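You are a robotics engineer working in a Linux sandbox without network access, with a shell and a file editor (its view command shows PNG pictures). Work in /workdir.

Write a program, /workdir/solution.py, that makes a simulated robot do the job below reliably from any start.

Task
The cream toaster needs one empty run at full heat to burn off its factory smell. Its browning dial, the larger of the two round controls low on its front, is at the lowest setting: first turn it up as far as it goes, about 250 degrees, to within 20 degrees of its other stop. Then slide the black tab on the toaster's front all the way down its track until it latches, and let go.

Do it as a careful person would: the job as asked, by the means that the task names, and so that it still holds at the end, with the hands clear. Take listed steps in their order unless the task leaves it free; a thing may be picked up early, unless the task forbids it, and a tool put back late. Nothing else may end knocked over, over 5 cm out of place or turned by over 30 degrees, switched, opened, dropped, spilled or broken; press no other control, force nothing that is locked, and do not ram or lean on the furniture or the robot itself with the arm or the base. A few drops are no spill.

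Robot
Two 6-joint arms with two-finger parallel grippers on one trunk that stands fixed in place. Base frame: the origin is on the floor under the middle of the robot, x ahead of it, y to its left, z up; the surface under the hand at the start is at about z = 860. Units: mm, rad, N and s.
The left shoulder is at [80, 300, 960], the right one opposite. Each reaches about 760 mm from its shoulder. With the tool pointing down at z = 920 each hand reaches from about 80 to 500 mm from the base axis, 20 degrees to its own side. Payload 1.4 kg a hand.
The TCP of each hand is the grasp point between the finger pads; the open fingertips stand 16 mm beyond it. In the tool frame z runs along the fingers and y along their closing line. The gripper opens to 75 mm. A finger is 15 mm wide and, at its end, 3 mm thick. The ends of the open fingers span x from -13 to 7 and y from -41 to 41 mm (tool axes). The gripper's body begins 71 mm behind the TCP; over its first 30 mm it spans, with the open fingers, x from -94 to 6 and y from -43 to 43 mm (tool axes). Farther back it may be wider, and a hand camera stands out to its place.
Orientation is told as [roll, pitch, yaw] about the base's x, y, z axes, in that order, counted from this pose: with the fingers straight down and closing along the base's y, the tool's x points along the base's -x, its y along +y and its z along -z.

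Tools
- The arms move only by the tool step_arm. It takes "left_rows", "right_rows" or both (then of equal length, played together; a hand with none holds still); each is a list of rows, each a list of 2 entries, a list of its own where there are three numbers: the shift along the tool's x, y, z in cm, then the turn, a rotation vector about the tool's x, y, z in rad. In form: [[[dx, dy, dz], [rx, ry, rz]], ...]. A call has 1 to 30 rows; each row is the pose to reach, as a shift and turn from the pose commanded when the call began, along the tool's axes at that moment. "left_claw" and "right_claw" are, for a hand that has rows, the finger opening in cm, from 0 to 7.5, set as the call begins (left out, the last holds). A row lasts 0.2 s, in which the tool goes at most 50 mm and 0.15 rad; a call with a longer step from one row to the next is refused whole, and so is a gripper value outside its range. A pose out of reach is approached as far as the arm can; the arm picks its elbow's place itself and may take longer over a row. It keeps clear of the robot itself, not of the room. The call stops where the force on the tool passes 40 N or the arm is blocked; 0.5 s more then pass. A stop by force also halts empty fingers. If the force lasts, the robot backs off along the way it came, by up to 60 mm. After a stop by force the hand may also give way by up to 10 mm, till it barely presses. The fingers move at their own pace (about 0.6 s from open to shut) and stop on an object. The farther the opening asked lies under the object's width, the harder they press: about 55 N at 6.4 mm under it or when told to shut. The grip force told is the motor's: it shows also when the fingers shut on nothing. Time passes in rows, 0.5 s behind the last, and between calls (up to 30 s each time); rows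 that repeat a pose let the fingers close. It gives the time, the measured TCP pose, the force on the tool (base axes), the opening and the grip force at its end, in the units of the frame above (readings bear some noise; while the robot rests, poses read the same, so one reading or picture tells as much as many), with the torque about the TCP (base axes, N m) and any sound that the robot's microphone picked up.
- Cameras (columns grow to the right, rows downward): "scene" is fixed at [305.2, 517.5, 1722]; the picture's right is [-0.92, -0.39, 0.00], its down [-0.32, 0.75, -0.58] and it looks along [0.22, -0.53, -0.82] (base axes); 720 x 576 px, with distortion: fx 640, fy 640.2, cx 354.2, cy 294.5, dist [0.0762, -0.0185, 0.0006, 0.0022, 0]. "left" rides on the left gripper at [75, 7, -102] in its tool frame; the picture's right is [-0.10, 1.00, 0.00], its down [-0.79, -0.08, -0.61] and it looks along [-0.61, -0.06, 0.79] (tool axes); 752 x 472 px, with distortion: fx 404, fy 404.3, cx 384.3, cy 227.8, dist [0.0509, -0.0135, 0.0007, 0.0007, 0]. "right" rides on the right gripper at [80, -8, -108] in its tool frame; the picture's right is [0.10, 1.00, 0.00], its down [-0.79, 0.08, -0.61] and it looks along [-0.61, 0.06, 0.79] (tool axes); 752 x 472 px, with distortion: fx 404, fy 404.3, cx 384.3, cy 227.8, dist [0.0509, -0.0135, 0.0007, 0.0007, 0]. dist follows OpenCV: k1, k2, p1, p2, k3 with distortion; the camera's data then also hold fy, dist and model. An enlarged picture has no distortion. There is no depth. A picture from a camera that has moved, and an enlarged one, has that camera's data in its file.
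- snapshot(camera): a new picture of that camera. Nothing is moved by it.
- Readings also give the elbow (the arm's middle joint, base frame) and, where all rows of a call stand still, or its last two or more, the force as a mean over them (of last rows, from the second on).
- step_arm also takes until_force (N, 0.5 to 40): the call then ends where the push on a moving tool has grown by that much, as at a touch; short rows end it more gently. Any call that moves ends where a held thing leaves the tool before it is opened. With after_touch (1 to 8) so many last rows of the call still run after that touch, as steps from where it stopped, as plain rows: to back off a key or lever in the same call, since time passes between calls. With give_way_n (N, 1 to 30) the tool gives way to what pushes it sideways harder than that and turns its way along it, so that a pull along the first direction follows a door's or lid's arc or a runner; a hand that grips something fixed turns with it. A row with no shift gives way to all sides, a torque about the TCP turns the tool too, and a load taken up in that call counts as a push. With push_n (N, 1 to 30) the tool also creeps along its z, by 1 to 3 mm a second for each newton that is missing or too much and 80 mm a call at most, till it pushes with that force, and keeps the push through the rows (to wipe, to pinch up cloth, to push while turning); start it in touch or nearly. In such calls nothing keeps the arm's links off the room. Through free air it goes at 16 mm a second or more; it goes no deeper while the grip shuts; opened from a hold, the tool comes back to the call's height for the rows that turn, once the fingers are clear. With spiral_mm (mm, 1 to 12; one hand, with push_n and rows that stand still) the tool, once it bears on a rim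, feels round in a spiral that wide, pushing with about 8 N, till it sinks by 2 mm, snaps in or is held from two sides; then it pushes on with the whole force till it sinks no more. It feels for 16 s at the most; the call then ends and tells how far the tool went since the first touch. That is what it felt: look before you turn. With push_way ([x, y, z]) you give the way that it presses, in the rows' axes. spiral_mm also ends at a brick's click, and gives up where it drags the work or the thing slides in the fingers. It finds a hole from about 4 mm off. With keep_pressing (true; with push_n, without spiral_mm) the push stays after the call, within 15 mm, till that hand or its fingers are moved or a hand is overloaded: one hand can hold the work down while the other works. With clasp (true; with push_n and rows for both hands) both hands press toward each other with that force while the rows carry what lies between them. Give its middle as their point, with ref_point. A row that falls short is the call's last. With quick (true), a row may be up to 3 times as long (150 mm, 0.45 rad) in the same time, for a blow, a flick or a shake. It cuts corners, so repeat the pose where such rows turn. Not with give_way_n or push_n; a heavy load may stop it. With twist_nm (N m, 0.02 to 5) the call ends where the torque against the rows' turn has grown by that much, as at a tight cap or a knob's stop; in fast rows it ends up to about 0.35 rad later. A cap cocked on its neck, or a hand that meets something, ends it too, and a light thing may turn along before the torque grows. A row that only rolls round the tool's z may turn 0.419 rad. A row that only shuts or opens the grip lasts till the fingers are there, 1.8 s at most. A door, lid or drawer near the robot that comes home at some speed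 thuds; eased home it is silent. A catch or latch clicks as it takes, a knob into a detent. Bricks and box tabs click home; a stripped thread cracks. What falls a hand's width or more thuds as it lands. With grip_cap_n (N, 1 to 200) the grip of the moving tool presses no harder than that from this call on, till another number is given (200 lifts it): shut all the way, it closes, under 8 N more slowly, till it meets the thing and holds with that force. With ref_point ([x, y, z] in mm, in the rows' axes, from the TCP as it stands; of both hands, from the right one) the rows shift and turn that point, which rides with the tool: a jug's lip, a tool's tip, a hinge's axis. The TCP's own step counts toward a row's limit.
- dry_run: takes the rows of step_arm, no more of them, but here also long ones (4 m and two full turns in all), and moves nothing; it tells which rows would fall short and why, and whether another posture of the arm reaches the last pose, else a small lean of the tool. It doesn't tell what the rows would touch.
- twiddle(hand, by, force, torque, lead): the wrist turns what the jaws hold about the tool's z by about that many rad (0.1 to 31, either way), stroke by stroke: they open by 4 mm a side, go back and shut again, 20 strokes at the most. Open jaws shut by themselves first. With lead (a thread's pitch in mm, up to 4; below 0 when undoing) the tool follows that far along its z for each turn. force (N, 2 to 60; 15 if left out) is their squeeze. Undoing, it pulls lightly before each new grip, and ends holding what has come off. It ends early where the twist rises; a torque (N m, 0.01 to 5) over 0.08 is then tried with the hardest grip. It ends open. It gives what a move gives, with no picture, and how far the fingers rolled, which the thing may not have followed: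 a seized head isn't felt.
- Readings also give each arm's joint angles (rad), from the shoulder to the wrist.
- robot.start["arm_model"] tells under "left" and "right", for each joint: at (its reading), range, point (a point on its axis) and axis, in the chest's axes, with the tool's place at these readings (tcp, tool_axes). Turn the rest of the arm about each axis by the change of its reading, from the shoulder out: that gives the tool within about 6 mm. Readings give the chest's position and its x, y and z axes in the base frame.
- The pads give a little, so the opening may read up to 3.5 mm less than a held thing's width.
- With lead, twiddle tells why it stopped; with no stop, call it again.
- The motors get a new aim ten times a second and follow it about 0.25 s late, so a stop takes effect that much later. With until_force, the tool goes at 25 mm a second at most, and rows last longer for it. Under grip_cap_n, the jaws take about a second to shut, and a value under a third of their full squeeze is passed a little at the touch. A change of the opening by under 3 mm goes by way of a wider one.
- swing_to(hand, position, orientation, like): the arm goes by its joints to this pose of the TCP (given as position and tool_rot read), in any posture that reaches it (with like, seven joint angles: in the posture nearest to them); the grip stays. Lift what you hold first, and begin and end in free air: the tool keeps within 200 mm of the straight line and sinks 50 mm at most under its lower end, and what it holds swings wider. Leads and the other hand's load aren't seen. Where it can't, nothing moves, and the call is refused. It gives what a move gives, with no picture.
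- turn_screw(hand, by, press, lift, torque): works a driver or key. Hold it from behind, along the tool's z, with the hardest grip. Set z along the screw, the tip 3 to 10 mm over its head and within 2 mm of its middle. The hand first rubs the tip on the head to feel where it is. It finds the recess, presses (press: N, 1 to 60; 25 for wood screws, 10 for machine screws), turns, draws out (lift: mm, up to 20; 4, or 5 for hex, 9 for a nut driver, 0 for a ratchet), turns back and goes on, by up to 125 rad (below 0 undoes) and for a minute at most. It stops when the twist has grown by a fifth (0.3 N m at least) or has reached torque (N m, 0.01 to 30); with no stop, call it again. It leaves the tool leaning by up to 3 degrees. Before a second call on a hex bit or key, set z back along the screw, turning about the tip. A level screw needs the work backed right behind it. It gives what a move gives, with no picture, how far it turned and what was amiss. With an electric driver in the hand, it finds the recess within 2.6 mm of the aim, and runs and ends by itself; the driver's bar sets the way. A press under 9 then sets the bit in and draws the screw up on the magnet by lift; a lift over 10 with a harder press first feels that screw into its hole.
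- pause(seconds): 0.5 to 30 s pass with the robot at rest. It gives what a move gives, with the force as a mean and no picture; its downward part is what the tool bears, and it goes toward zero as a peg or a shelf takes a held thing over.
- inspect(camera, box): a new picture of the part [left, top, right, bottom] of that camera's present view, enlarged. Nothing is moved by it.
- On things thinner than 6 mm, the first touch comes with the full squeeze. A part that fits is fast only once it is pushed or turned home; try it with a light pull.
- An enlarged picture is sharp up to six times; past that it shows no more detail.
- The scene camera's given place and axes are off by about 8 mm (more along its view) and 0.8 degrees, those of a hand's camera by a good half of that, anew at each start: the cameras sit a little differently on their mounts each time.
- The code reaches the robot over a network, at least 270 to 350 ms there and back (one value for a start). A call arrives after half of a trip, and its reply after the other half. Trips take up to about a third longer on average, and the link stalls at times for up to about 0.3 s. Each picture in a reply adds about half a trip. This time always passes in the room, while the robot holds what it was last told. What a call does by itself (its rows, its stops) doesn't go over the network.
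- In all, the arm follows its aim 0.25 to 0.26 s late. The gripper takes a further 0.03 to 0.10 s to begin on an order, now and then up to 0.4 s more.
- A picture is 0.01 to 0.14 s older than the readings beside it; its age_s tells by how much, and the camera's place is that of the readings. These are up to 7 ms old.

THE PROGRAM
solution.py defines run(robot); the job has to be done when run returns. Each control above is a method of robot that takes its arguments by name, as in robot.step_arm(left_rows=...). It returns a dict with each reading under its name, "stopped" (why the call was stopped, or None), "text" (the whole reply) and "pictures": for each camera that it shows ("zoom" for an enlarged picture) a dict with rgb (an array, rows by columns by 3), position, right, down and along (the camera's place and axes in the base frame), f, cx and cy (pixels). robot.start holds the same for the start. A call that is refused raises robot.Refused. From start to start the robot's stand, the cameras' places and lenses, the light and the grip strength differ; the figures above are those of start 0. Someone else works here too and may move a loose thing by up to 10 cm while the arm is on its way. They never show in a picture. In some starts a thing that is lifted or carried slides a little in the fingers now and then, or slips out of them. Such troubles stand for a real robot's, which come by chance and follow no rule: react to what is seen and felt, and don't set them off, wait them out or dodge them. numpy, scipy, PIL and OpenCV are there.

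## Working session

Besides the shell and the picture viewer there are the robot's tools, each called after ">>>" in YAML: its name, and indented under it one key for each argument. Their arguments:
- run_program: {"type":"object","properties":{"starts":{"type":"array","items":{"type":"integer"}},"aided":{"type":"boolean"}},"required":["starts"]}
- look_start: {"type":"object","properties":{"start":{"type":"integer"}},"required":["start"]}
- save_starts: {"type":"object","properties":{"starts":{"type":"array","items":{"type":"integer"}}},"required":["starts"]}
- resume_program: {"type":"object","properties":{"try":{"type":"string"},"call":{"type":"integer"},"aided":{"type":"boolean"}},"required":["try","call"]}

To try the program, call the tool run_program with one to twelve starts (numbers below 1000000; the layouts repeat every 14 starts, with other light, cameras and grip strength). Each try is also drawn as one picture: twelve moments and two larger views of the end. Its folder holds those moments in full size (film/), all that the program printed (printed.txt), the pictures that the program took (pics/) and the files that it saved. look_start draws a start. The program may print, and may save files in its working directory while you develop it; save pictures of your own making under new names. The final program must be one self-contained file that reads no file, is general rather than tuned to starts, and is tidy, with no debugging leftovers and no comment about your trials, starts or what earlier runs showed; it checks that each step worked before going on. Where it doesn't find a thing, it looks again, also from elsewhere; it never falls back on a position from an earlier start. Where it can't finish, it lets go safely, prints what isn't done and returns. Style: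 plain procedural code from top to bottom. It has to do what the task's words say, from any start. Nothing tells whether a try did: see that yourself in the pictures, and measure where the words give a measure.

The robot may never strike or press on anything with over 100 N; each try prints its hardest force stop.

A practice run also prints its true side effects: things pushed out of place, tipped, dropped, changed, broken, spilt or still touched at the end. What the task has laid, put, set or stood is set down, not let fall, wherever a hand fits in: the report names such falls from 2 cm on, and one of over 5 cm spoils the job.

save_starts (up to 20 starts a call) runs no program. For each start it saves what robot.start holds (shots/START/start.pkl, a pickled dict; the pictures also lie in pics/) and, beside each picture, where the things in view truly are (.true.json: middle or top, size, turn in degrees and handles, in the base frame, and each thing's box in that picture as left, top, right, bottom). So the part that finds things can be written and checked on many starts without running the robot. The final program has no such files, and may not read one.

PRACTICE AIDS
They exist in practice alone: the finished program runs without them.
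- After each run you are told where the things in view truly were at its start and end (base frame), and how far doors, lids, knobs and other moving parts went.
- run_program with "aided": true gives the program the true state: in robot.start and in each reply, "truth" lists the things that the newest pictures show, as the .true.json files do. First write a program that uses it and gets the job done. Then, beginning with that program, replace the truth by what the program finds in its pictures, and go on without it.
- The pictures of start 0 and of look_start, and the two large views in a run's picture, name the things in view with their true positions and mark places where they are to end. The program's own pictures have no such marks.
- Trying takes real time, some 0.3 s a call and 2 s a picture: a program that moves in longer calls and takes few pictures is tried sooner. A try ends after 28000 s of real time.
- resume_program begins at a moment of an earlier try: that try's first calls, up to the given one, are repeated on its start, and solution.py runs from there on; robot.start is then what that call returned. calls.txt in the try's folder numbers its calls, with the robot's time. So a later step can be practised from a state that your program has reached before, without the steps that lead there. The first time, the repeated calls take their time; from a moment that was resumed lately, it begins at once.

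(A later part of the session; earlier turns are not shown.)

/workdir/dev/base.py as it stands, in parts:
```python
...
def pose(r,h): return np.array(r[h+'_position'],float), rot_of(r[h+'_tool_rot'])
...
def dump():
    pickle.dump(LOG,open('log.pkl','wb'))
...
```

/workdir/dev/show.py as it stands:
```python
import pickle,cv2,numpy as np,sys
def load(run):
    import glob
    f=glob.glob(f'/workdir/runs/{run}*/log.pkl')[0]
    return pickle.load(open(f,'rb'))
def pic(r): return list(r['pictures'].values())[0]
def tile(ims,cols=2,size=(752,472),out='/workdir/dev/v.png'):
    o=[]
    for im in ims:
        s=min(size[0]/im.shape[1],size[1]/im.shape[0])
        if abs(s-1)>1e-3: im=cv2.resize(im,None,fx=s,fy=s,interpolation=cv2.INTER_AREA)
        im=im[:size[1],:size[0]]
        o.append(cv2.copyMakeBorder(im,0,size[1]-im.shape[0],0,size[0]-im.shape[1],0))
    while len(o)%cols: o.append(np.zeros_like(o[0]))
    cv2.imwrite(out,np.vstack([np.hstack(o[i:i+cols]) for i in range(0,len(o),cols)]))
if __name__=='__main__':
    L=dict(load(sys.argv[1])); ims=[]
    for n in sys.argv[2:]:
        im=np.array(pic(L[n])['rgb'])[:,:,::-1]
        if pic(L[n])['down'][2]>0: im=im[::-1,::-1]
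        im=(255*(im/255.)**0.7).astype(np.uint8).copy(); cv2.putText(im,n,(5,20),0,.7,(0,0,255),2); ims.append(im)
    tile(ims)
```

View /workdir/dev/v.png

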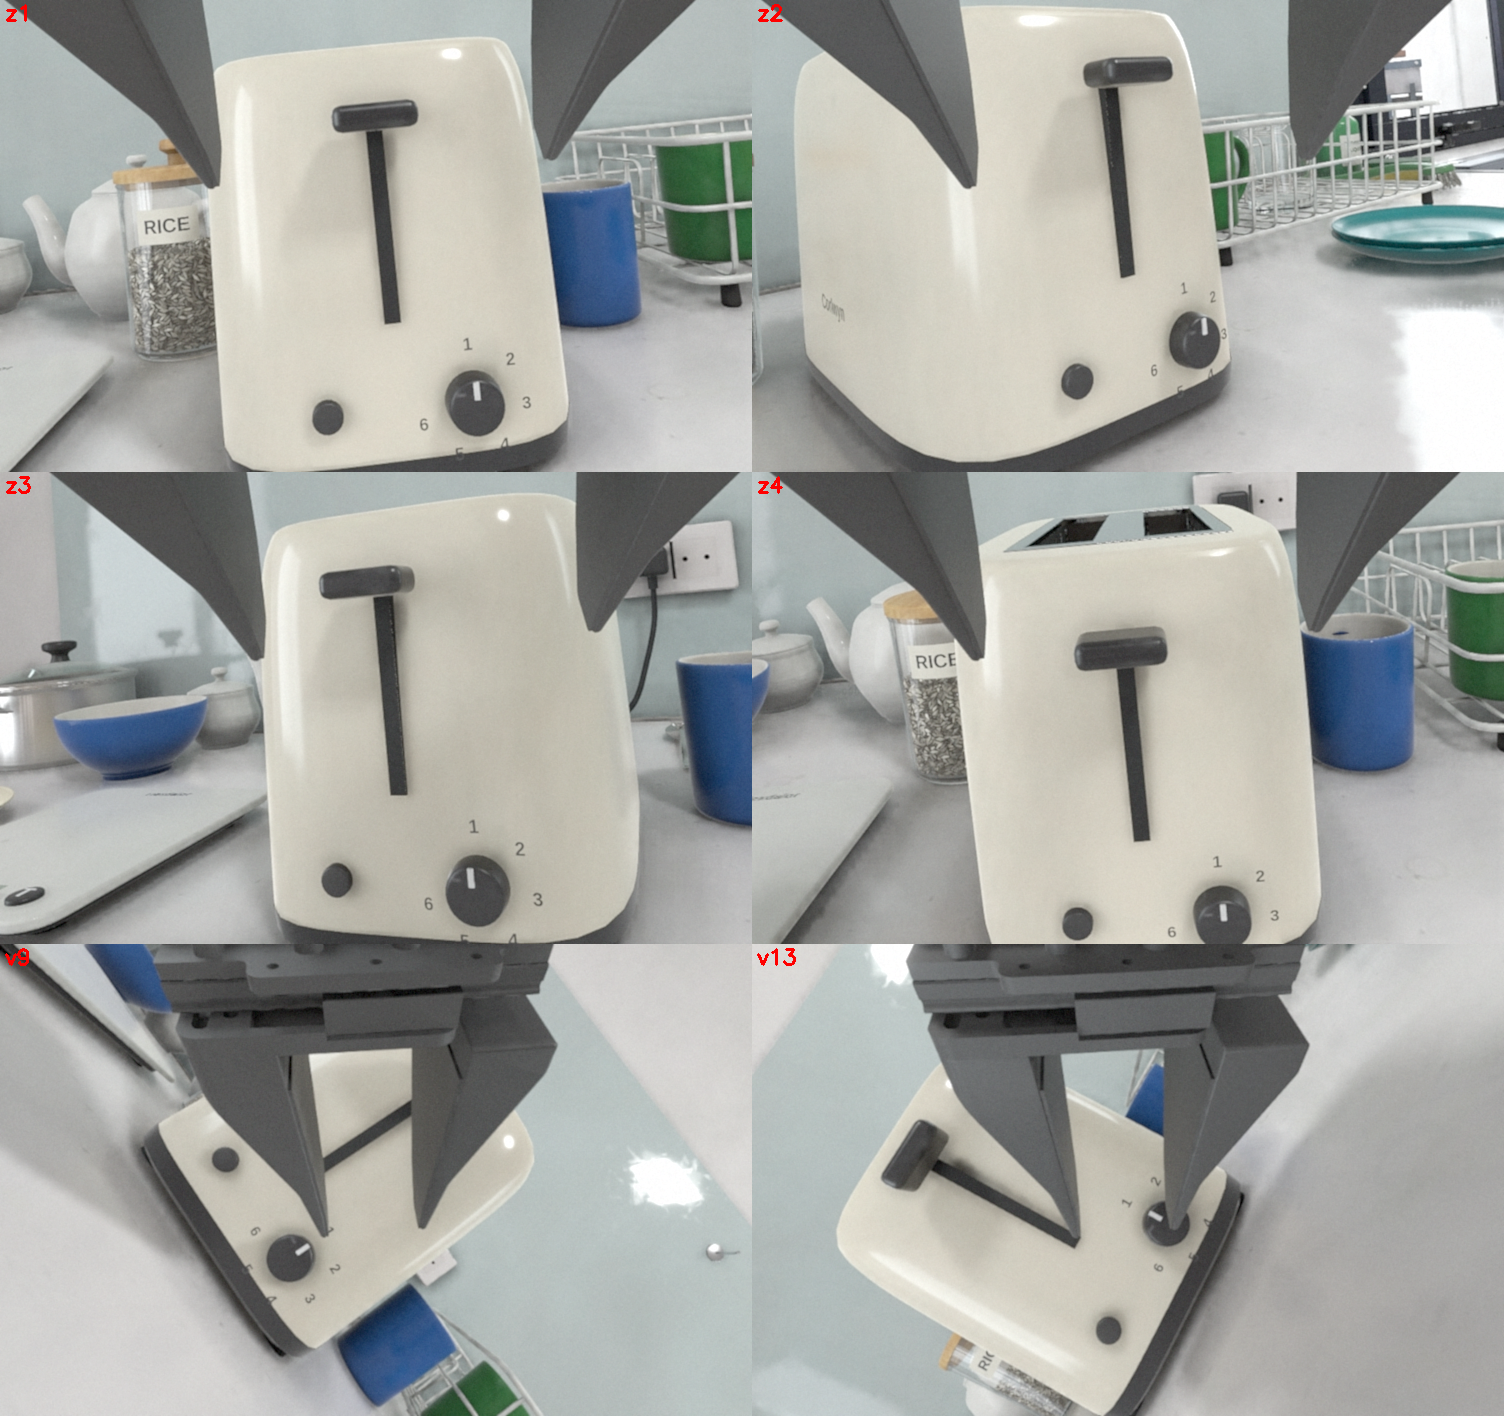

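```bash
cd /workdir; cat > dev/ba.py <<'E'
from base import *
from show import *
from scipy.optimize import least_squares
from scipy.ndimage import map_coordinates
from scipy.spatial import ConvexHull
def project(c,P):
    x,y=P[:,0]/P[:,2],P[:,1]/P[:,2]
    k1,k2,p1,p2,k3=c.get('dist',np.zeros(5)); r2=x*x+y*y; k=1+r2*(k1+r2*(k2+r2*k3))
    return np.c_[c['cx']+c['f']*(x*k+2*p1*x*y+p2*(r2+2*x*x)),c['cy']+c.get('fy',c['f'])*(y*k+p1*(r2+2*y*y)+2*p2*x*y)]
PAR=dict(rd=10,hd=12,bd=2,rc=6,hc=5,bc=1.5,wt=3.2,zb=32,xb=-1,xt=3,tt=1.,tx=-16,ty=30,tz=125,hx=10,hy=17,hz=5.5,rr=3.5,x0=0,xc0=0,ytr=30,bz=-20,bx=-1,b2=0.,b4=1.)
def knob(y,r,h,b,x0):
    a=np.linspace(0,2*np.pi,48,endpoint=False); out=[]
    for x,rr in [(x0,r)]+[(-h+b-b*np.sin(t),r-b+b*np.cos(t)) for t in np.linspace(0,np.pi/2,4)]:
        out.append(np.c_[np.full(48,x),y+rr*np.cos(a),rr*np.sin(a)])
    return np.vstack(out)
import itertools
SPH=np.array([v for v in itertools.product([-1,-.45,0,.45,1],repeat=3) if max(map(abs,v))==1]); SPH=SPH/np.linalg.norm(SPH,axis=1)[:,None]
SG=np.array(list(itertools.product([-1,1],repeat=3)))
def model(p):
    tab=np.vstack([s*(np.array([p['hx'],p['hy'],p['hz']])-p['rr'])+p['rr']*SPH[np.all(SPH*s>=0,axis=1)] for s in SG])+[p['tx'],p['ty'],p['tz']]
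    tr=np.array([[x+d,p['ytr']+s*p['wt'],z] for x,z in[(p['xb'],p['zb']),(p['xt'],120)] for s in(-1,1) for d in (0,p['tt'])])
    y=np.linspace(-55,55,23); band=np.c_[p['bx']+p['b2']*(y/50)**2+p['b4']*(y/50)**4,y+30,np.full(23,p['bz'])]
    return [knob(0,p['rd'],p['hd'],p['bd'],p['x0']),knob(60,p['rc'],p['hc'],p['bc'],p['xc0']),tr,tab,band]
def outline(c,R,t,M,step=4):
    out=[]
    for k,P in enumerate(M):
        uv=project(c,P@R.T+t)
        if k<4:
            h=ConvexHull(uv).vertices; e=list(zip(h,np.roll(h,-1)))
        else: e=[(i+1,i) for i in range(len(P)-1)]; e=[(b,a) for a,b in e]
        L=np.array([np.linalg.norm(uv[b]-uv[a]) for a,b in e]); cum=np.r_[0,np.cumsum(L)]
        for s in np.arange(step/2,cum[-1],step):
            j=np.searchsorted(cum,s)-1; a,b=e[j]; d=(uv[b]-uv[a])/L[j]; n=np.array([d[1],-d[0]])
            if k==4:
                up=project(c,(P[[a]]+[0,0,1])@R.T+t)[0]-uv[a]; n=n*np.sign(n@up)
            out.append((k,a,b,(s-cum[j])/L[j],n[0],n[1]))
    return np.array(out)
def pts(M,o):
    off=np.r_[0,np.cumsum([len(m) for m in M])]; A=np.vstack(M); k=o[:,0].astype(int)
    return A[off[k]+o[:,1].astype(int)]*(1-o[:,3:4])+A[off[k]+o[:,2].astype(int)]*o[:,3:4]
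def search(g,uv,n,rng):
    s=np.arange(-rng-3,rng+3.01,.5); q=uv[:,None]+n[:,None]*s[None,:,None]
    v=map_coordinates(g,[q[...,1],q[...,0]],order=1,cval=np.nan)
    d=np.nan_to_num(v[:,2:]-v[:,:-2]); d[:,:5]=0; d[:,-5:]=0
    ratio=np.zeros_like(d); ratio[:,4:-4]=np.nan_to_num(v[:,10:]/(v[:,:-10]+1))
    dd=d*(ratio>1.7)*(1-0.3*np.abs(s[1:-1])/rng)
    j=np.clip(dd.argmax(1),5,d.shape[1]-6); i=np.arange(len(j))
    a,b,c=d[i,j-1],d[i,j],d[i,j+1]; sub=np.clip(0.5*(a-c)/np.minimum(a-2*b+c,-1e-6),-1,1)
    return uv+n*(s[j+1]+.5*sub)[:,None],(dd[i,j]>8)
def gray(c): return cv2.GaussianBlur(np.array(c['rgb'],np.float32).mean(2),(0,0),.7)
def cam_pose(c,O):
    R=Rot.from_matrix(np.array([c['right'],c['down'],c['along']])).as_matrix(); return R,R@(O-c['position'])
def coarse(c,g,R,t,M,rng=50):
    o=outline(c,R,t,M); o=o[o[:,0]<4]; uv=project(c,pts(M,o)@R.T+t); n=o[:,4:]
    l=cv2.GaussianBlur(np.log(g+10),(0,0),2.5); gy,gx=np.gradient(l); pad=600
    gx=np.pad(gx,pad);gy=np.pad(gy,pad); S=0
    for (u,v),(a,b) in zip(np.round(uv).astype(int)+pad,n):
        if min(u,v)<rng or u>gx.shape[1]-rng-1 or v>gx.shape[0]-rng-1: continue
        S=S+np.clip(a*gx[v-rng:v+rng+1,u-rng:u+rng+1]+b*gy[v-rng:v+rng+1,u-rng:u+rng+1],0,.1)
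    j,i=np.unravel_index(S.argmax(),S.shape); Q=Rot.from_rotvec([-(j-rng)/c['f'],(i-rng)/c['f'],0]).as_matrix()
    return Q@R,Q@t
def fit(c,g,R,t,M,rs=(14,8,5,3,2)):
    for rng in rs:
        o=outline(c,R,t,M); P=pts(M,o); q,ok=search(g,project(c,P@R.T+t),o[:,4:],rng)
        P,q,n=P[ok],q[ok],o[ok,4:]
        f=lambda x:np.r_[((project(c,P@(Rot.from_rotvec(x[:3]).as_matrix()@R).T+t+x[3:])-q)*n).sum(1),x[:3]*30]
        s=least_squares(f,np.zeros(6),loss='cauchy',f_scale=rng/4); R=Rot.from_rotvec(s.x[:3]).as_matrix()@R; t=t+s.x[3:]
    return R,t,ok.mean(),np.median(np.abs(s.fun))
def draw(c,R,t,M):
    im=np.array(c['rgb'])[:,:,::-1].copy(); o=outline(c,R,t,M)
    for u in project(c,pts(M,o)@R.T+t): cv2.circle(im,tuple(np.round(u*16).astype(int)),12,(0,0,255),-1,cv2.LINE_AA,4)
    return im[::-1,::-1].copy()
if __name__=='__main__':
    V=[]
    for run,O in [('004_start0',[628,0,898]),('004_start2',[678,50,898])]:
        for n,r in load(run):
            if n[0] in 'zv': c=pic(r); V.append([run[-1]+n,c,gray(c),*cam_pose(c,np.array(O)),np.array(O)])
    p=dict(PAR); M=model(p)
    for v in V:
        R,t=coarse(v[1],v[2],v[3],v[4],M,int(v[1]['f']*.13)); R,t,a,b=fit(v[1],v[2],R,t,M); v[3:5]=R,t
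    free=[k for k in p if k not in('tz','tx','ty')]
    for it in range(4):
        M=model(p); obs=[]
        for v in V:
            o=outline(v[1],v[3],v[4],M); q,ok=search(v[2],project(v[1],pts(M,o)@v[3].T+v[4]),o[:,4:],[6,4,3,2][it]); obs.append((o[ok],q[ok]))
        def f(x):
            pp=dict(p); pp.update(zip(free,x)); M=model(pp); out=[(x[:len(free)]-[p[k] for k in free])*.3]
            for i,(v,(o,q)) in enumerate(zip(V,obs)):
                y=x[len(free)+6*i:][:6]
                out.append(((project(v[1],pts(M,o)@(Rot.from_rotvec(y[:3]/100).as_matrix()@v[3]).T+v[4]+y[3:])-q)*o[:,4:]).sum(1))
            return np.concatenate(out)
        from scipy.sparse import lil_matrix
        N=len(free); sp=lil_matrix((N+sum(len(o) for o,q in obs),N+6*len(V))); sp[:,:N]=1; a=N
        for i,(o,q) in enumerate(obs): sp[a:a+len(o),N+6*i:N+6*i+6]=1; a+=len(o)
        s=least_squares(f,np.r_[[p[k] for k in free],np.zeros(6*len(V))],jac_sparsity=sp,loss='soft_l1',f_scale=.4,max_nfev=25)
        p.update(zip(free,s.x))
        for i,v in enumerate(V):
            y=s.x[N+6*i:][:6]; v[3]=Rot.from_rotvec(y[:3]/100).as_matrix()@v[3]; v[4]=v[4]+y[3:]
        print(np.median(np.abs(s.fun)))
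    print({k:round(float(x),2) for k,x in p.items()}); pickle.dump((p,V),open('/workdir/dev/ba.pkl','wb'))
    M=model(p)
    for n,c,g,R,t,O in V:
        Rr,tr=cam_pose(c,O); tcp=np.array([7*0,0,0.]); 
        Rc=np.array([[-.1,1,0],[-.79,-.08,-.61],[-.61,-.06,.79]]); tc=Rc@-np.array([75,7,-102.])
        print(n,'rot err',np.round(Rot.from_matrix(R.T@Rr).as_rotvec()/D,1),'cam',np.round(-R.T@t+Rr.T@tr,1),'tcp',np.round(R.T@(tc-t)-Rr.T@(tc-tr),1))
    tile([draw(v[1],v[3],v[4],M) for v in V if v[0] in('0z2','0z3','2z6','2v13')])
E
cd dev; time python3 ba.py
```

```text
0.26842358015438195
0.2643847143840691
0.25889351218838896
0.24075576300538337
{'rd': 11.58, 'hd': 13.7, 'bd': 4.74, 'rc': 6.15, 'hc': 4.38, 'bc': -0.31, 'wt': 3.43, 'zb': 34.87, 'xb': -2.71, 'xt': -1.87, 'tt': 3.07, 'tx': -16.0, 'ty': 30.0, 'tz': 125.0, 'hx': 10.53, 'hy': 16.58, 'hz': 5.21, 'rr': 3.22, 'x0': -1.34, 'xc0': -0.37, 'ytr': 29.97, 'bz': -20.95, 'bx': -3.96, 'b2': -0.05, 'b4': 2.77}
0v0 rot err [1.8 1.8 1.6] cam [-31.4  -2.3  15.9] tcp [-31.5   1.4  11.8]
0z0 rot err [1.7 2.7 1.4] cam [-18.9  -3.8  16.1] tcp [-19.2  -0.5  10. ]
0v1 rot err [1.3 2.  0.5] cam [-19.1   3.7   7.9] tcp [-19.    4.8   3.4]
0z1 rot err [1.3 2.4 0.2] cam [-16.6   4.7   9.1] tcp [-16.6   5.2   3.6]
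0v2 rot err [2.3 1.8 2.6] cam [-29.4   7.8  15.1] tcp [-26.   12.4   8.8]
0z2 rot err [1.9 1.4 1.7] cam [-23.5   8.8   9.3] tcp [-21.2  11.8   4.3]
0v3 rot err [ 0.4  2.4 -1.9] cam [-22.3   7.5   9.2] tcp [-20.9   3.4   4.5]
0z3 rot err [ 0.5  2.1 -1.4] cam [-20.7   5.3   6.9] tcp [-19.6   2.3   2.8]
0v4 rot err [ 1.   3.2 -0.7] cam [-14.7   4.3  17.9] tcp [-16.1   3.3  11.1]
0z4 rot err [ 1.   1.6 -0.3] cam [-16.9   2.7   8.7] tcp [-17.6   2.5   5.2]
0v5 rot err [ 1.2 -0.6 -0.2] cam [-24.3   5.5  -8.5] tcp [-24.6   4.6  -7.3]
0z5 rot err [ 1.3  2.  -0.1] cam [-20.5   4.7   0.9] tcp [-19.8   4.1  -3.5]
0v6 rot err [ 0.9  8.6 -0.9] cam [-2.3  7.  25.2] tcp [-2.7  5.   6. ]
0z6 rot err [ 1.1  0.  -0.6] cam [-22.7   6.6  -3.4] tcp [-22.8   5.2  -3.5]
0v7 rot err [  1.5   1.1 -21. ] cam [ 6.5 78.7 22.6] tcp [-4.3 33.7 19.6]
0v8 rot err [ 1.3  0.6 -0.7] cam [-22.7   7.   -4.3] tcp [-22.6   5.2  -5.8]
0v9 rot err [ 1.1  0.5 -0.5] cam [-22.3   4.2  -5.4] tcp [-22.1   2.7  -6.5]
0v10 rot err [ 1.1  0.8 -0.8] cam [-21.4   9.7  -3. ] tcp [-21.3   7.7  -4.7]
0v11 rot err [ -1.4  -1.  -12.8] cam [-20.5  55.9  -7.6] tcp [-25.3  28.6  -4.9]
0v12 rot err [ 1.4 -0.9  0.9] cam [-20.1   3.9  -4.8] tcp [-20.    5.8  -3.1]
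0v13 rot err [ 1.3 -0.8  0.1] cam [-20.1   5.8  -2.8] tcp [-20.    6.1  -1.2]
0v14 rot err [ 1.6 -1.9  0.6] cam [-21.5   2.1  -9.2] tcp [-21.6   3.3  -5.4]
0v15 rot err [  2.3  -1.  -19. ] cam [ 9.1 73.8 13.6] tcp [-0.3 32.8 14.6]
2v0 rot err [4.2 0.4 0.9] cam [-12.8  -6.1  22.1] tcp [-12.7  -3.5  20.9]
2z0 rot err [ 3.  -4.5  0.8] cam [-4.3 -6.6 -7. ] tcp [-4.  -4.7  2.6]
2v1 rot err [3.6 1.4 0.1] cam [-7.1 -0.6 22.5] tcp [-7.1 -0.4 18.9]
2z1 rot err [ 3.5  1.6 -0. ] cam [-6.4 -0.  22.9] tcp [-6.4 -0.1 19. ]
2v2 rot err [ 5.2 -0.8  3.3] cam [-14.3 -10.8  19.4] tcp [-10.1  -5.1  14. ]
2z2 rot err [ 5.3 -0.5  3.2] cam [-13.2 -11.1  20.5] tcp [-9.1 -5.5 14.6]
2v3 rot err [ 1.7  2.  -5.6] cam [-17.9  18.9  23.4] tcp [-14.3   6.9  20.2]
2z3 rot err [ 1.5  2.4 -5.8] cam [-17.   19.6  25.1] tcp [-13.3   7.4  20.9]
2v4 rot err [ 4.1 -4.7 -2.6] cam [-30.9   0.7  -2.6] tcp [-29.5  -4.1   8.6]
2z4 rot err [  4.5 -10.    0.3] cam [-14.1  -8.7 -28. ] tcp [-13.5  -7.6  -4.8]
2v5 rot err [ 3.3 -6.7 -3.4] cam [-17.8  14.1 -15.5] tcp [-22.    5.1  -1.9]
2z5 rot err [ 3.3 -2.5  0.3] cam [-7.1 -1.5  4.2] tcp [-8.1 -2.3  9.1]
2v6 rot err [ 3.3 -3.8 -0.3] cam [-3.1 -1.2  1.6] tcp [-3.9 -2.4  9.6]
2z6 rot err [ 3.4 -2.2 -0.4] cam [-7.7 -0.9  6. ] tcp [-8.1 -2.3 10.4]
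2v7 rot err [ -1.6   6.4 -17.1] cam [ 5.4 64.1 30.5] tcp [-2.1 27.3 17.5]
2v8 rot err [ 3.3 -1.7  0. ] cam [-7.  -2.8 -2.1] tcp [-7.4 -3.4  1.5]
2v9 rot err [ 2.7 -2.3  0.9] cam [-7.2 -7.7 -4.2] tcp [-7.9 -6.5  1.2]
2v10 rot err [ 3.2 -2.7  0.5] cam [-6.2 -1.5 -5.4] tcp [-6.8 -1.2  0.6]
2v11 rot err [ 3.3 -0.9  0. ] cam [-7.4  0.4  4.5] tcp [-7.6 -0.2  6.1]
2v12 rot err [ 3.   0.7 -1. ] cam [-9.5  2.5 13.8] tcp [-9.6  0.2 11.7]
2v13 rot err [ 3.2 -5.7  0.6] cam [-19.3  -4.   -8.4] tcp [-19.8  -3.    3.5]
2v14 rot err [ 3.1 -0.5 -2. ] cam [-6.6  3.4 17.9] tcp [-7.1 -1.2 18.2]
2v15 rot err [ 2.3 27.5 -4.4] cam [61.3 20.7 74.5] tcp [50.3 12.  15. ]
real	0m43.909s
user	0m36.051s
sys	0m0.836s
```

View /workdir/dev/v.png

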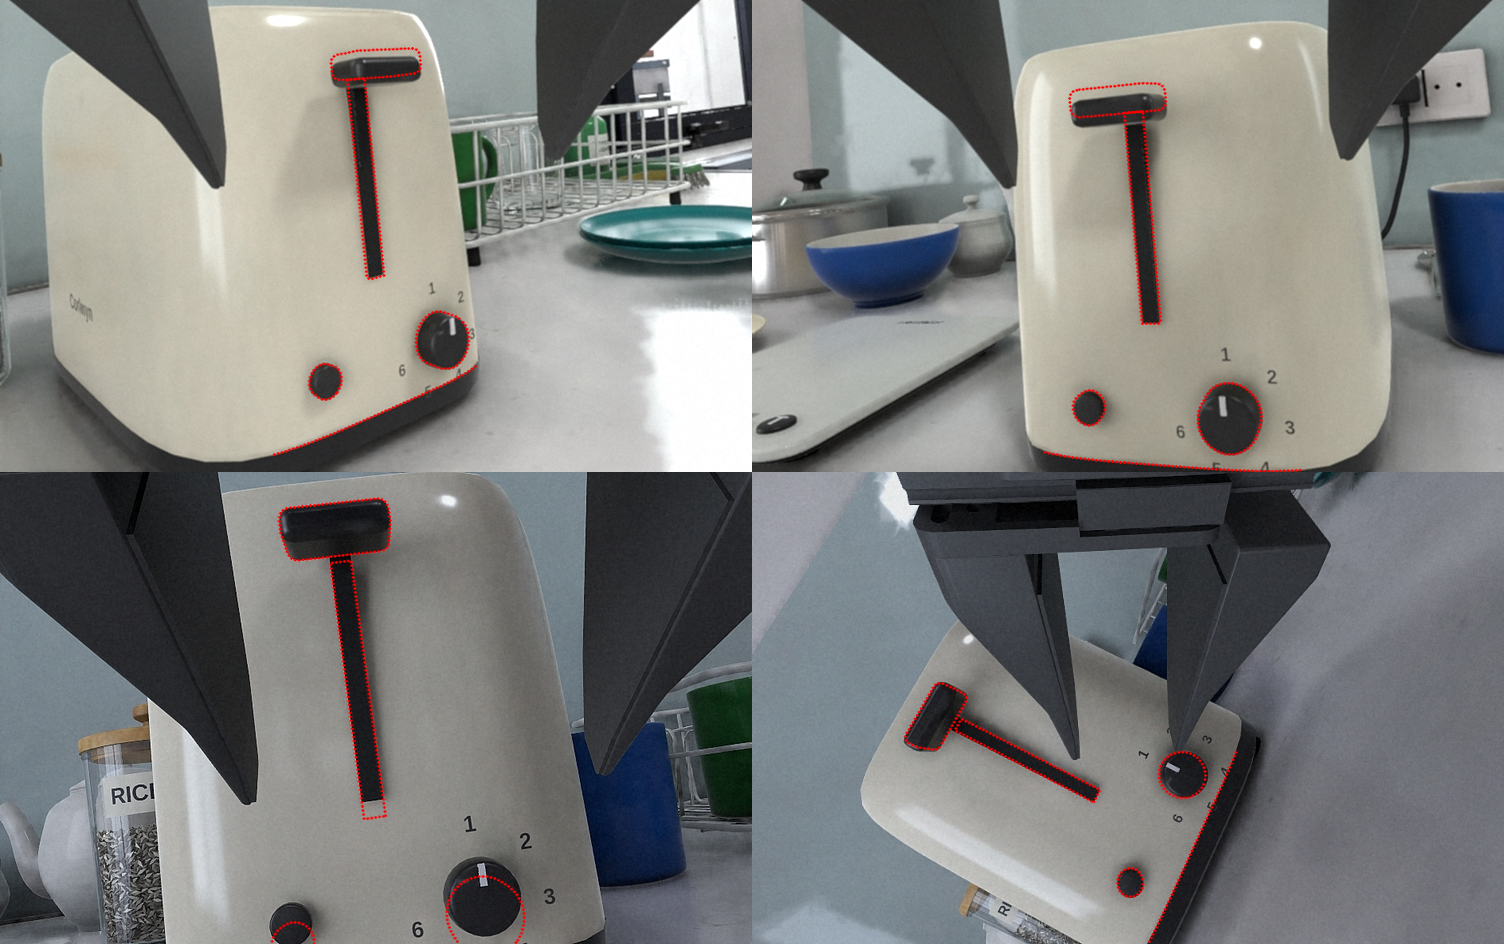

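```bash
cd /workdir/dev; sed -i "s/^PAR=.*/PAR=dict(rd=11.4,hd=12.5,bd=3,rc=6.1,hc=5,bc=1.5,wt=3.3,zb=35,xb=-2,xt=-1,tt=2.,tx=-16,ty=30,tz=119.5,hx=10,hy=16.6,hz=5.2,rr=3.2,x0=0,xc0=0,ytr=30,bz=-21,bx=-2,b2=0.,b4=2.5)/; s/if k not in('tz','tx','ty')/if k not in('x0',)/; s/(p\['xt'\],120)/(p['xt'],115)/; s/for it in range(4)/for it in range(7)/; s/\[6,4,3,2\]\[it\]/[8,6,4,3,3,2,2][it]/; s/if n\[0\] in 'zv':/if n[0] in 'zv' and n not in('v7','v11','v15'):/; s/max_nfev=25/max_nfev=25,x_scale='jac'/" ba.py; time python3 ba.py
```

```text
0.18481060095716784
0.18418033577741977
0.1782372501957159
0.17619682240731258
0.17412349298933574
0.17093622801150754
0.17040883021810793
{'rd': 11.61, 'hd': 11.44, 'bd': 4.2, 'rc': 6.31, 'hc': 2.73, 'bc': -0.07, 'wt': 3.44, 'zb': 34.46, 'xb': -1.42, 'xt': -0.53, 'tt': 3.03, 'tx': -13.69, 'ty': 30.05, 'tz': 119.67, 'hx': 10.95, 'hy': 16.71, 'hz': 5.2, 'rr': 3.62, 'x0': 0.0, 'xc0': 0.79, 'ytr': 29.96, 'bz': -21.38, 'bx': -0.03, 'b2': 0.09, 'b4': 2.77}
0v0 rot err [ 0.8 -1.4 -0.6] cam [-22.8  10.1  -8.7] tcp [-22.8   8.9  -5.9]
0z0 rot err [1.1 0.2 0.3] cam [-20.2   3.7   0.5] tcp [-20.1   4.5  -0.1]
0v1 rot err [ 1.1 -0.8  0.3] cam [-21.5   5.   -6.6] tcp [-21.6   5.6  -4.9]
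0z1 rot err [ 1.1 -0.4  0. ] cam [-20.2   6.1  -4.8] tcp [-20.2   6.1  -4. ]
0v2 rot err [ 0.7 -0.4 -0.1] cam [-15.7  15.4  -3. ] tcp [-15.8  15.2  -3.2]
0z2 rot err [ 0.9 -0.2  0.1] cam [-15.7  14.2  -1.7] tcp [-15.6  14.3  -2.6]
0v3 rot err [ 1.2  0.  -0.4] cam [-19.3   0.3  -4.1] tcp [-19.   -0.6  -3.3]
0z3 rot err [ 1.2  0.1 -0.2] cam [-18.6  -0.4  -4.1] tcp [-18.4  -0.9  -3.5]
0v4 rot err [ 1.1 -0.3 -0.1] cam [-21.7   1.7   0.1] tcp [-21.6   1.9   0.9]
0z4 rot err [ 1.1  0.  -0.3] cam [-19.8   2.5   0.9] tcp [-19.8   2.3   1. ]
0v5 rot err [ 1.2  0.  -0.1] cam [-20.8   4.9  -6.3] tcp [-20.8   4.3  -6.5]
0z5 rot err [ 1.2  0.  -0.2] cam [-20.6   5.4  -6.4] tcp [-20.6   4.5  -6.7]
0v6 rot err [ 1.2  0.1 -0.2] cam [-20.3   5.3  -3. ] tcp [-20.3   4.7  -3.3]
0z6 rot err [ 1.1  0.3 -0.4] cam [-20.2   5.8  -2.3] tcp [-20.2   4.9  -3.1]
0v8 rot err [ 1.2  0.7 -1.6] cam [-21.8  10.3  -4.2] tcp [-21.8   6.5  -5.7]
0v9 rot err [ 1.1  0.1 -0.6] cam [-20.6   4.4  -7.2] tcp [-20.6   2.8  -7.2]
0v10 rot err [ 1.1  0.1 -1.1] cam [-20.2  10.7  -5.5] tcp [-20.2   8.1  -5.8]
0v12 rot err [ 1.2  0.1 -0.1] cam [-17.6   7.7  -1.1] tcp [-17.6   7.4  -1.6]
0v13 rot err [ 1.3 -0.2 -0.1] cam [-16.6   6.9  -0.6] tcp [-16.6   6.6  -0.5]
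0v14 rot err [ 1.3  0.4 -0.7] cam [-19.4   7.   -0.9] tcp [-19.5   5.3  -2. ]
2v0 rot err [ 3.4 -2.5 -0.3] cam [-5.5  0.8 -0.4] tcp [-5.4  0.4  4.7]
2z0 rot err [ 3.6 -1.3 -0.1] cam [-2.4 -1.9  6.3] tcp [-2.3 -1.6  8.7]
2v1 rot err [ 3.3 -2.2 -0.2] cam [-4.9  1.2  0.9] tcp [-5.1  0.6  5.3]
2z1 rot err [ 3.3 -2.1 -0.3] cam [-4.3  1.7  1.1] tcp [-4.5  0.9  5.3]
2v2 rot err [ 3.5 -3.4  0.3] cam [-1.  -1.   0.9] tcp [-0.8 -0.8  2. ]
2z2 rot err [ 3.5 -3.3  0.3] cam [-0.4 -1.2  0.9] tcp [-0.3 -1.   1.9]
2v3 rot err [ 3.3 -2.2 -1.1] cam [-9.1 -0.4 -2.5] tcp [-8.6 -3.2  4.6]
2z3 rot err [ 3.2 -1.9 -1.2] cam [-8.2  0.  -1.1] tcp [-7.5 -2.8  5.1]
2v4 rot err [ 4.3 -5.9  0.4] cam [-21.  -11.9 -14.8] tcp [-20.2 -10.3  -0.6]
2z4 rot err [ 4.3 -6.3  0.9] cam [-21.7 -14.1 -16.4] tcp [-21.  -11.5  -1.5]
2v5 rot err [ 3.3 -1.4  0.1] cam [-6.9 -0.6  2.4] tcp [-7.5 -1.9  5. ]
2z5 rot err [ 3.3 -1.5 -0. ] cam [-6.7 -0.3  2.1] tcp [-7.3 -1.8  4.8]
2v6 rot err [ 3.4 -2.  -0.6] cam [-6.9 -0.2  1.1] tcp [-7.3 -2.   5. ]
2z6 rot err [ 3.3 -2.4 -0.4] cam [-6.6 -1.  -0.7] tcp [-7.  -2.4  4.1]
2v8 rot err [ 3.3 -2.4 -0.8] cam [-7.1  0.1 -4.6] tcp [-7.6 -2.5  0.5]
2v9 rot err [ 2.7 -2.9  1.1] cam [-5.4 -8.4 -6.2] tcp [-6.4 -6.8  0.4]
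2v10 rot err [ 3.2 -2.5 -0.4] cam [-5.5  1.3 -4.4] tcp [-6.  -0.2  0.9]
2v12 rot err [ 3.2 -1.2 -0.2] cam [-8.7 -0.1  6.7] tcp [-8.8 -0.9  8.9]
2v13 rot err [ 3.  -0.5  0.3] cam [-11.7  -2.6  11.2] tcp [-11.6  -2.1  11.5]
2v14 rot err [ 2.9  3.1 -6. ] cam [ 1.  17.3 29.8] tcp [-0.9  4.4 22.1]
real	0m33.061s
user	0m24.083s
sys	0m0.564s
```

View /workdir/dev/v.png

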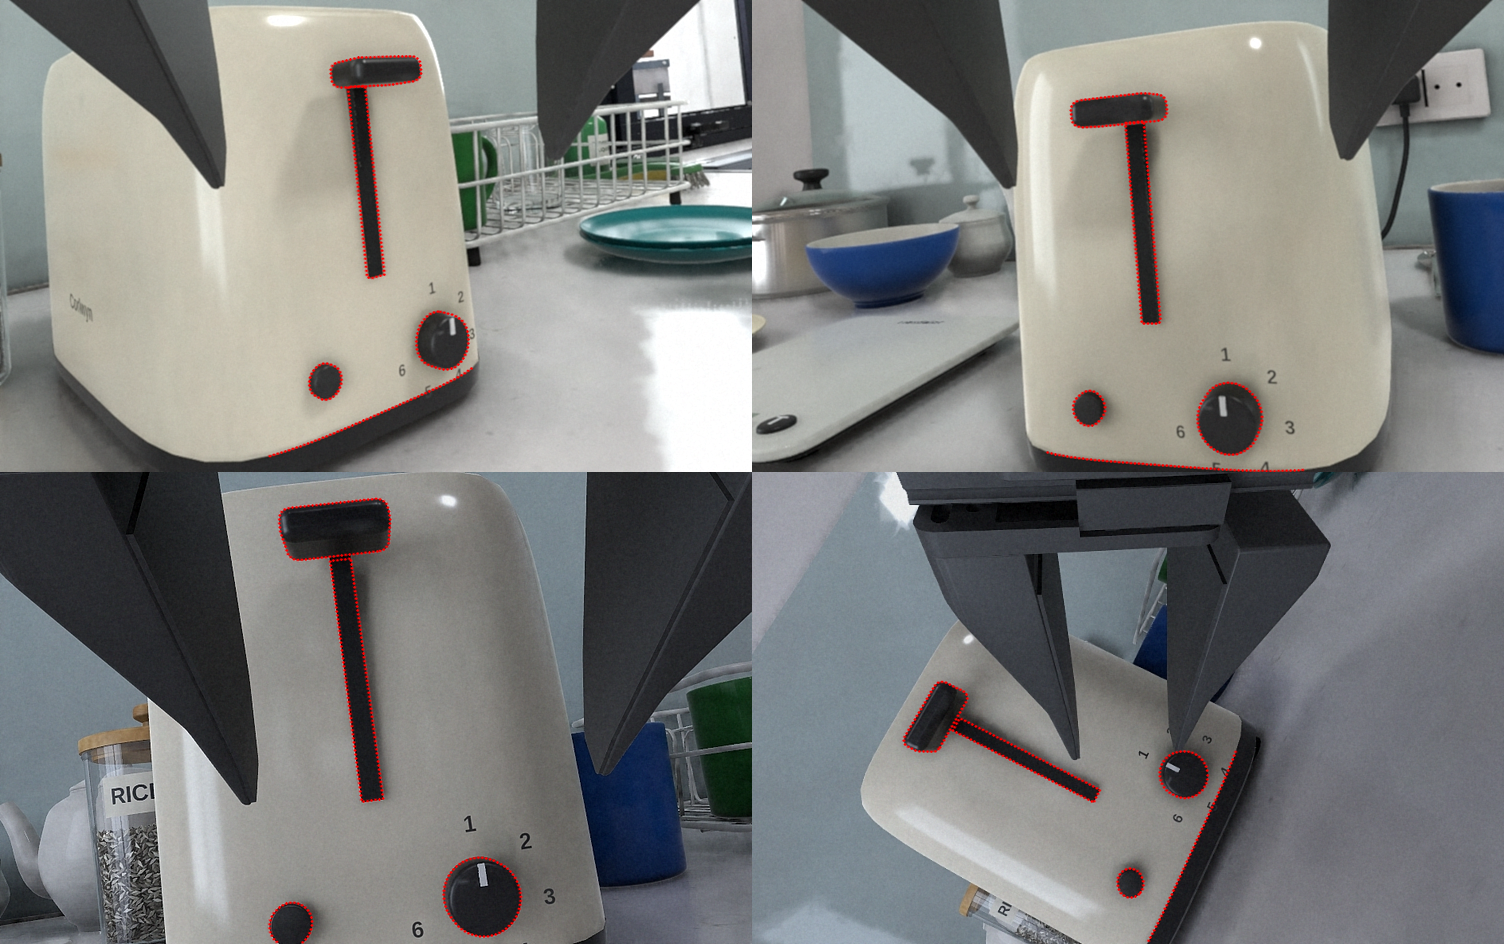

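```bash
cd /workdir/dev; cat > t.py <<'E'
from show import *
ims=[]
for run in ['004_start0','004_start2']:
    for n,r in load(run):
        if n[0]=='w':
            print(n,r['read']['left_width'],pic(r)['f'],pic(r)['cx'],pic(r)['cy'],pic(r)['rgb'].shape)
            if n in('w7.5_0','w2.8_2','w0_5'):
                im=np.array(pic(r)['rgb'])[120:320,230:530,::-1]; ims.append(cv2.resize((255*(im/255.)**.6).astype(np.uint8),None,fx=2,fy=2,interpolation=cv2.INTER_CUBIC))
tile(ims,3,(600,400))
from base import *
for i in range(20):
    S=pickle.load(open(f'/workdir/shots/{i}/start.pkl','rb'))
    o=[]
    for h in['left','right']:
        c=S['pictures'][h]; p,R=pose(S,h); o+=[np.round(R.T@(c['position']-p),1),np.round(R.T@c['along'],2),c['f'],c['rgb'].shape[:2]]
    print(i,*o)
E
python3 t.py
```

```text
w7.5_0 75.1 404.0 384.3 227.8 (472, 752, 3)
w4_1 40.0 404.0 384.3 227.8 (472, 752, 3)
w2.8_2 28.1 404.0 384.3 227.8 (472, 752, 3)
w1.5_3 15.2 404.0 384.3 227.8 (472, 752, 3)
w0.6_4 5.9 404.0 384.3 227.8 (472, 752, 3)
w0_5 0.0 404.0 384.3 227.8 (472, 752, 3)
w2.8_6 28.1 404.0 384.3 227.8 (472, 752, 3)
w7.5_7 74.7 404.0 384.3 227.8 (472, 752, 3)
w7.5_0 75.0 404.0 384.3 227.8 (472, 752, 3)
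w4_1 40.0 404.0 384.3 227.8 (472, 752, 3)
w2.8_2 28.1 404.0 384.3 227.8 (472, 752, 3)
w1.5_3 15.0 404.0 384.3 227.8 (472, 752, 3)
w0.6_4 6.0 404.0 384.3 227.8 (472, 752, 3)
w0_5 0.0 404.0 384.3 227.8 (472, 752, 3)
w2.8_6 28.1 404.0 384.3 227.8 (472, 752, 3)
w7.5_7 75.0 404.0 384.3 227.8 (472, 752, 3)
0 [  73.9    6.7 -102. ] [-0.61 -0.06  0.79] 404.0 (472, 752) [  80.    -8.4 -108. ] [-0.61  0.06  0.79] 404.0 (472, 752)
1 [  78.5    7.  -108. ] [-0.61 -0.06  0.79] 404.0 (472, 752) [  80.3   -8.2 -107.9] [-0.61  0.06  0.79] 404.0 (472, 752)
2 [  80.     8.7 -107.7] [-0.61 -0.06  0.79] 404.0 (472, 752) [  79.1   -7.6 -107.8] [-0.61  0.06  0.79] 404.0 (472, 752)
3 [  78.6    8.2 -107.5] [-0.61 -0.06  0.79] 404.0 (472, 752) [  79.7   -8.1 -108. ] [-0.61  0.06  0.79] 404.0 (472, 752)
4 [  80.7    6.9 -107.5] [-0.61 -0.06  0.79] 404.0 (472, 752) [  80.2   -7.5 -108. ] [-0.61  0.06  0.79] 404.0 (472, 752)
5 [  79.     8.3 -107.6] [-0.61 -0.06  0.79] 404.0 (472, 752) [  79.8   -7.8 -107.7] [-0.61  0.06  0.79] 404.0 (472, 752)
6 [  80.7    7.5 -108.1] [-0.61 -0.06  0.79] 404.0 (472, 752) [  80.2   -7.2 -107.9] [-0.61  0.06  0.79] 404.0 (472, 752)
7 [  79.3    7.  -107.3] [-0.61 -0.06  0.79] 404.0 (472, 752) [  79.9   -7.9 -108. ] [-0.61  0.06  0.79] 404.0 (472, 752)
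8 [  80.6    8.7 -107.6] [-0.61 -0.06  0.79] 404.0 (472, 752) [  79.5   -7.5 -107.7] [-0.61  0.06  0.79] 404.0 (472, 752)
9 [  79.8    9.  -107.6] [-0.61 -0.06  0.79] 404.0 (472, 752) [  79.3   -7.8 -108.1] [-0.61  0.06  0.79] 404.0 (472, 752)
10 [  78.7    8.3 -107.7] [-0.61 -0.06  0.79] 404.0 (472, 752) [  79.4   -8.1 -108. ] [-0.61  0.06  0.79] 404.0 (472, 752)
11 [  78.8    7.3 -108. ] [-0.61 -0.06  0.79] 404.0 (472, 752) [  79.6   -8.3 -107.8] [-0.61  0.06  0.79] 404.0 (472, 752)
12 [  76.3    9.  -103.6] [-0.61 -0.06  0.79] 404.0 (472, 752) [  79.3   -7.9 -108.2] [-0.61  0.06  0.79] 404.0 (472, 752)
13 [  79.4    6.9 -107.9] [-0.61 -0.06  0.79] 404.0 (472, 752) [  79.9   -8.  -108.2] [-0.61  0.06  0.79] 404.0 (472, 752)
14 [  78.8    7.7 -107.9] [-0.61 -0.06  0.79] 404.0 (472, 752) [  79.6   -8.  -107.9] [-0.61  0.06  0.79] 404.0 (472, 752)
15 [  79.3    8.9 -107.8] [-0.61 -0.06  0.79] 404.0 (472, 752) [  79.2   -7.8 -107.7] [-0.61  0.06  0.79] 404.0 (472, 752)
16 [  80.3    8.6 -107.7] [-0.61 -0.06  0.79] 404.0 (472, 752) [  79.7   -7.8 -107.7] [-0.61  0.06  0.79] 404.0 (472, 752)
17 [  78.7    7.5 -107.8] [-0.61 -0.06  0.79] 404.0 (472, 752) [  80.    -8.3 -108. ] [-0.61  0.06  0.79] 404.0 (472, 752)
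18 [  78.7    8.3 -107.6] [-0.61 -0.06  0.79] 404.0 (472, 752) [  79.7   -8.3 -107.9] [-0.61  0.06  0.79] 404.0 (472, 752)
19 [  79.2    6.7 -107.5] [-0.61 -0.06  0.79] 404.0 (472, 752) [  80.3   -8.2 -107.8] [-0.61  0.06  0.79] 404.0 (472, 752)
```

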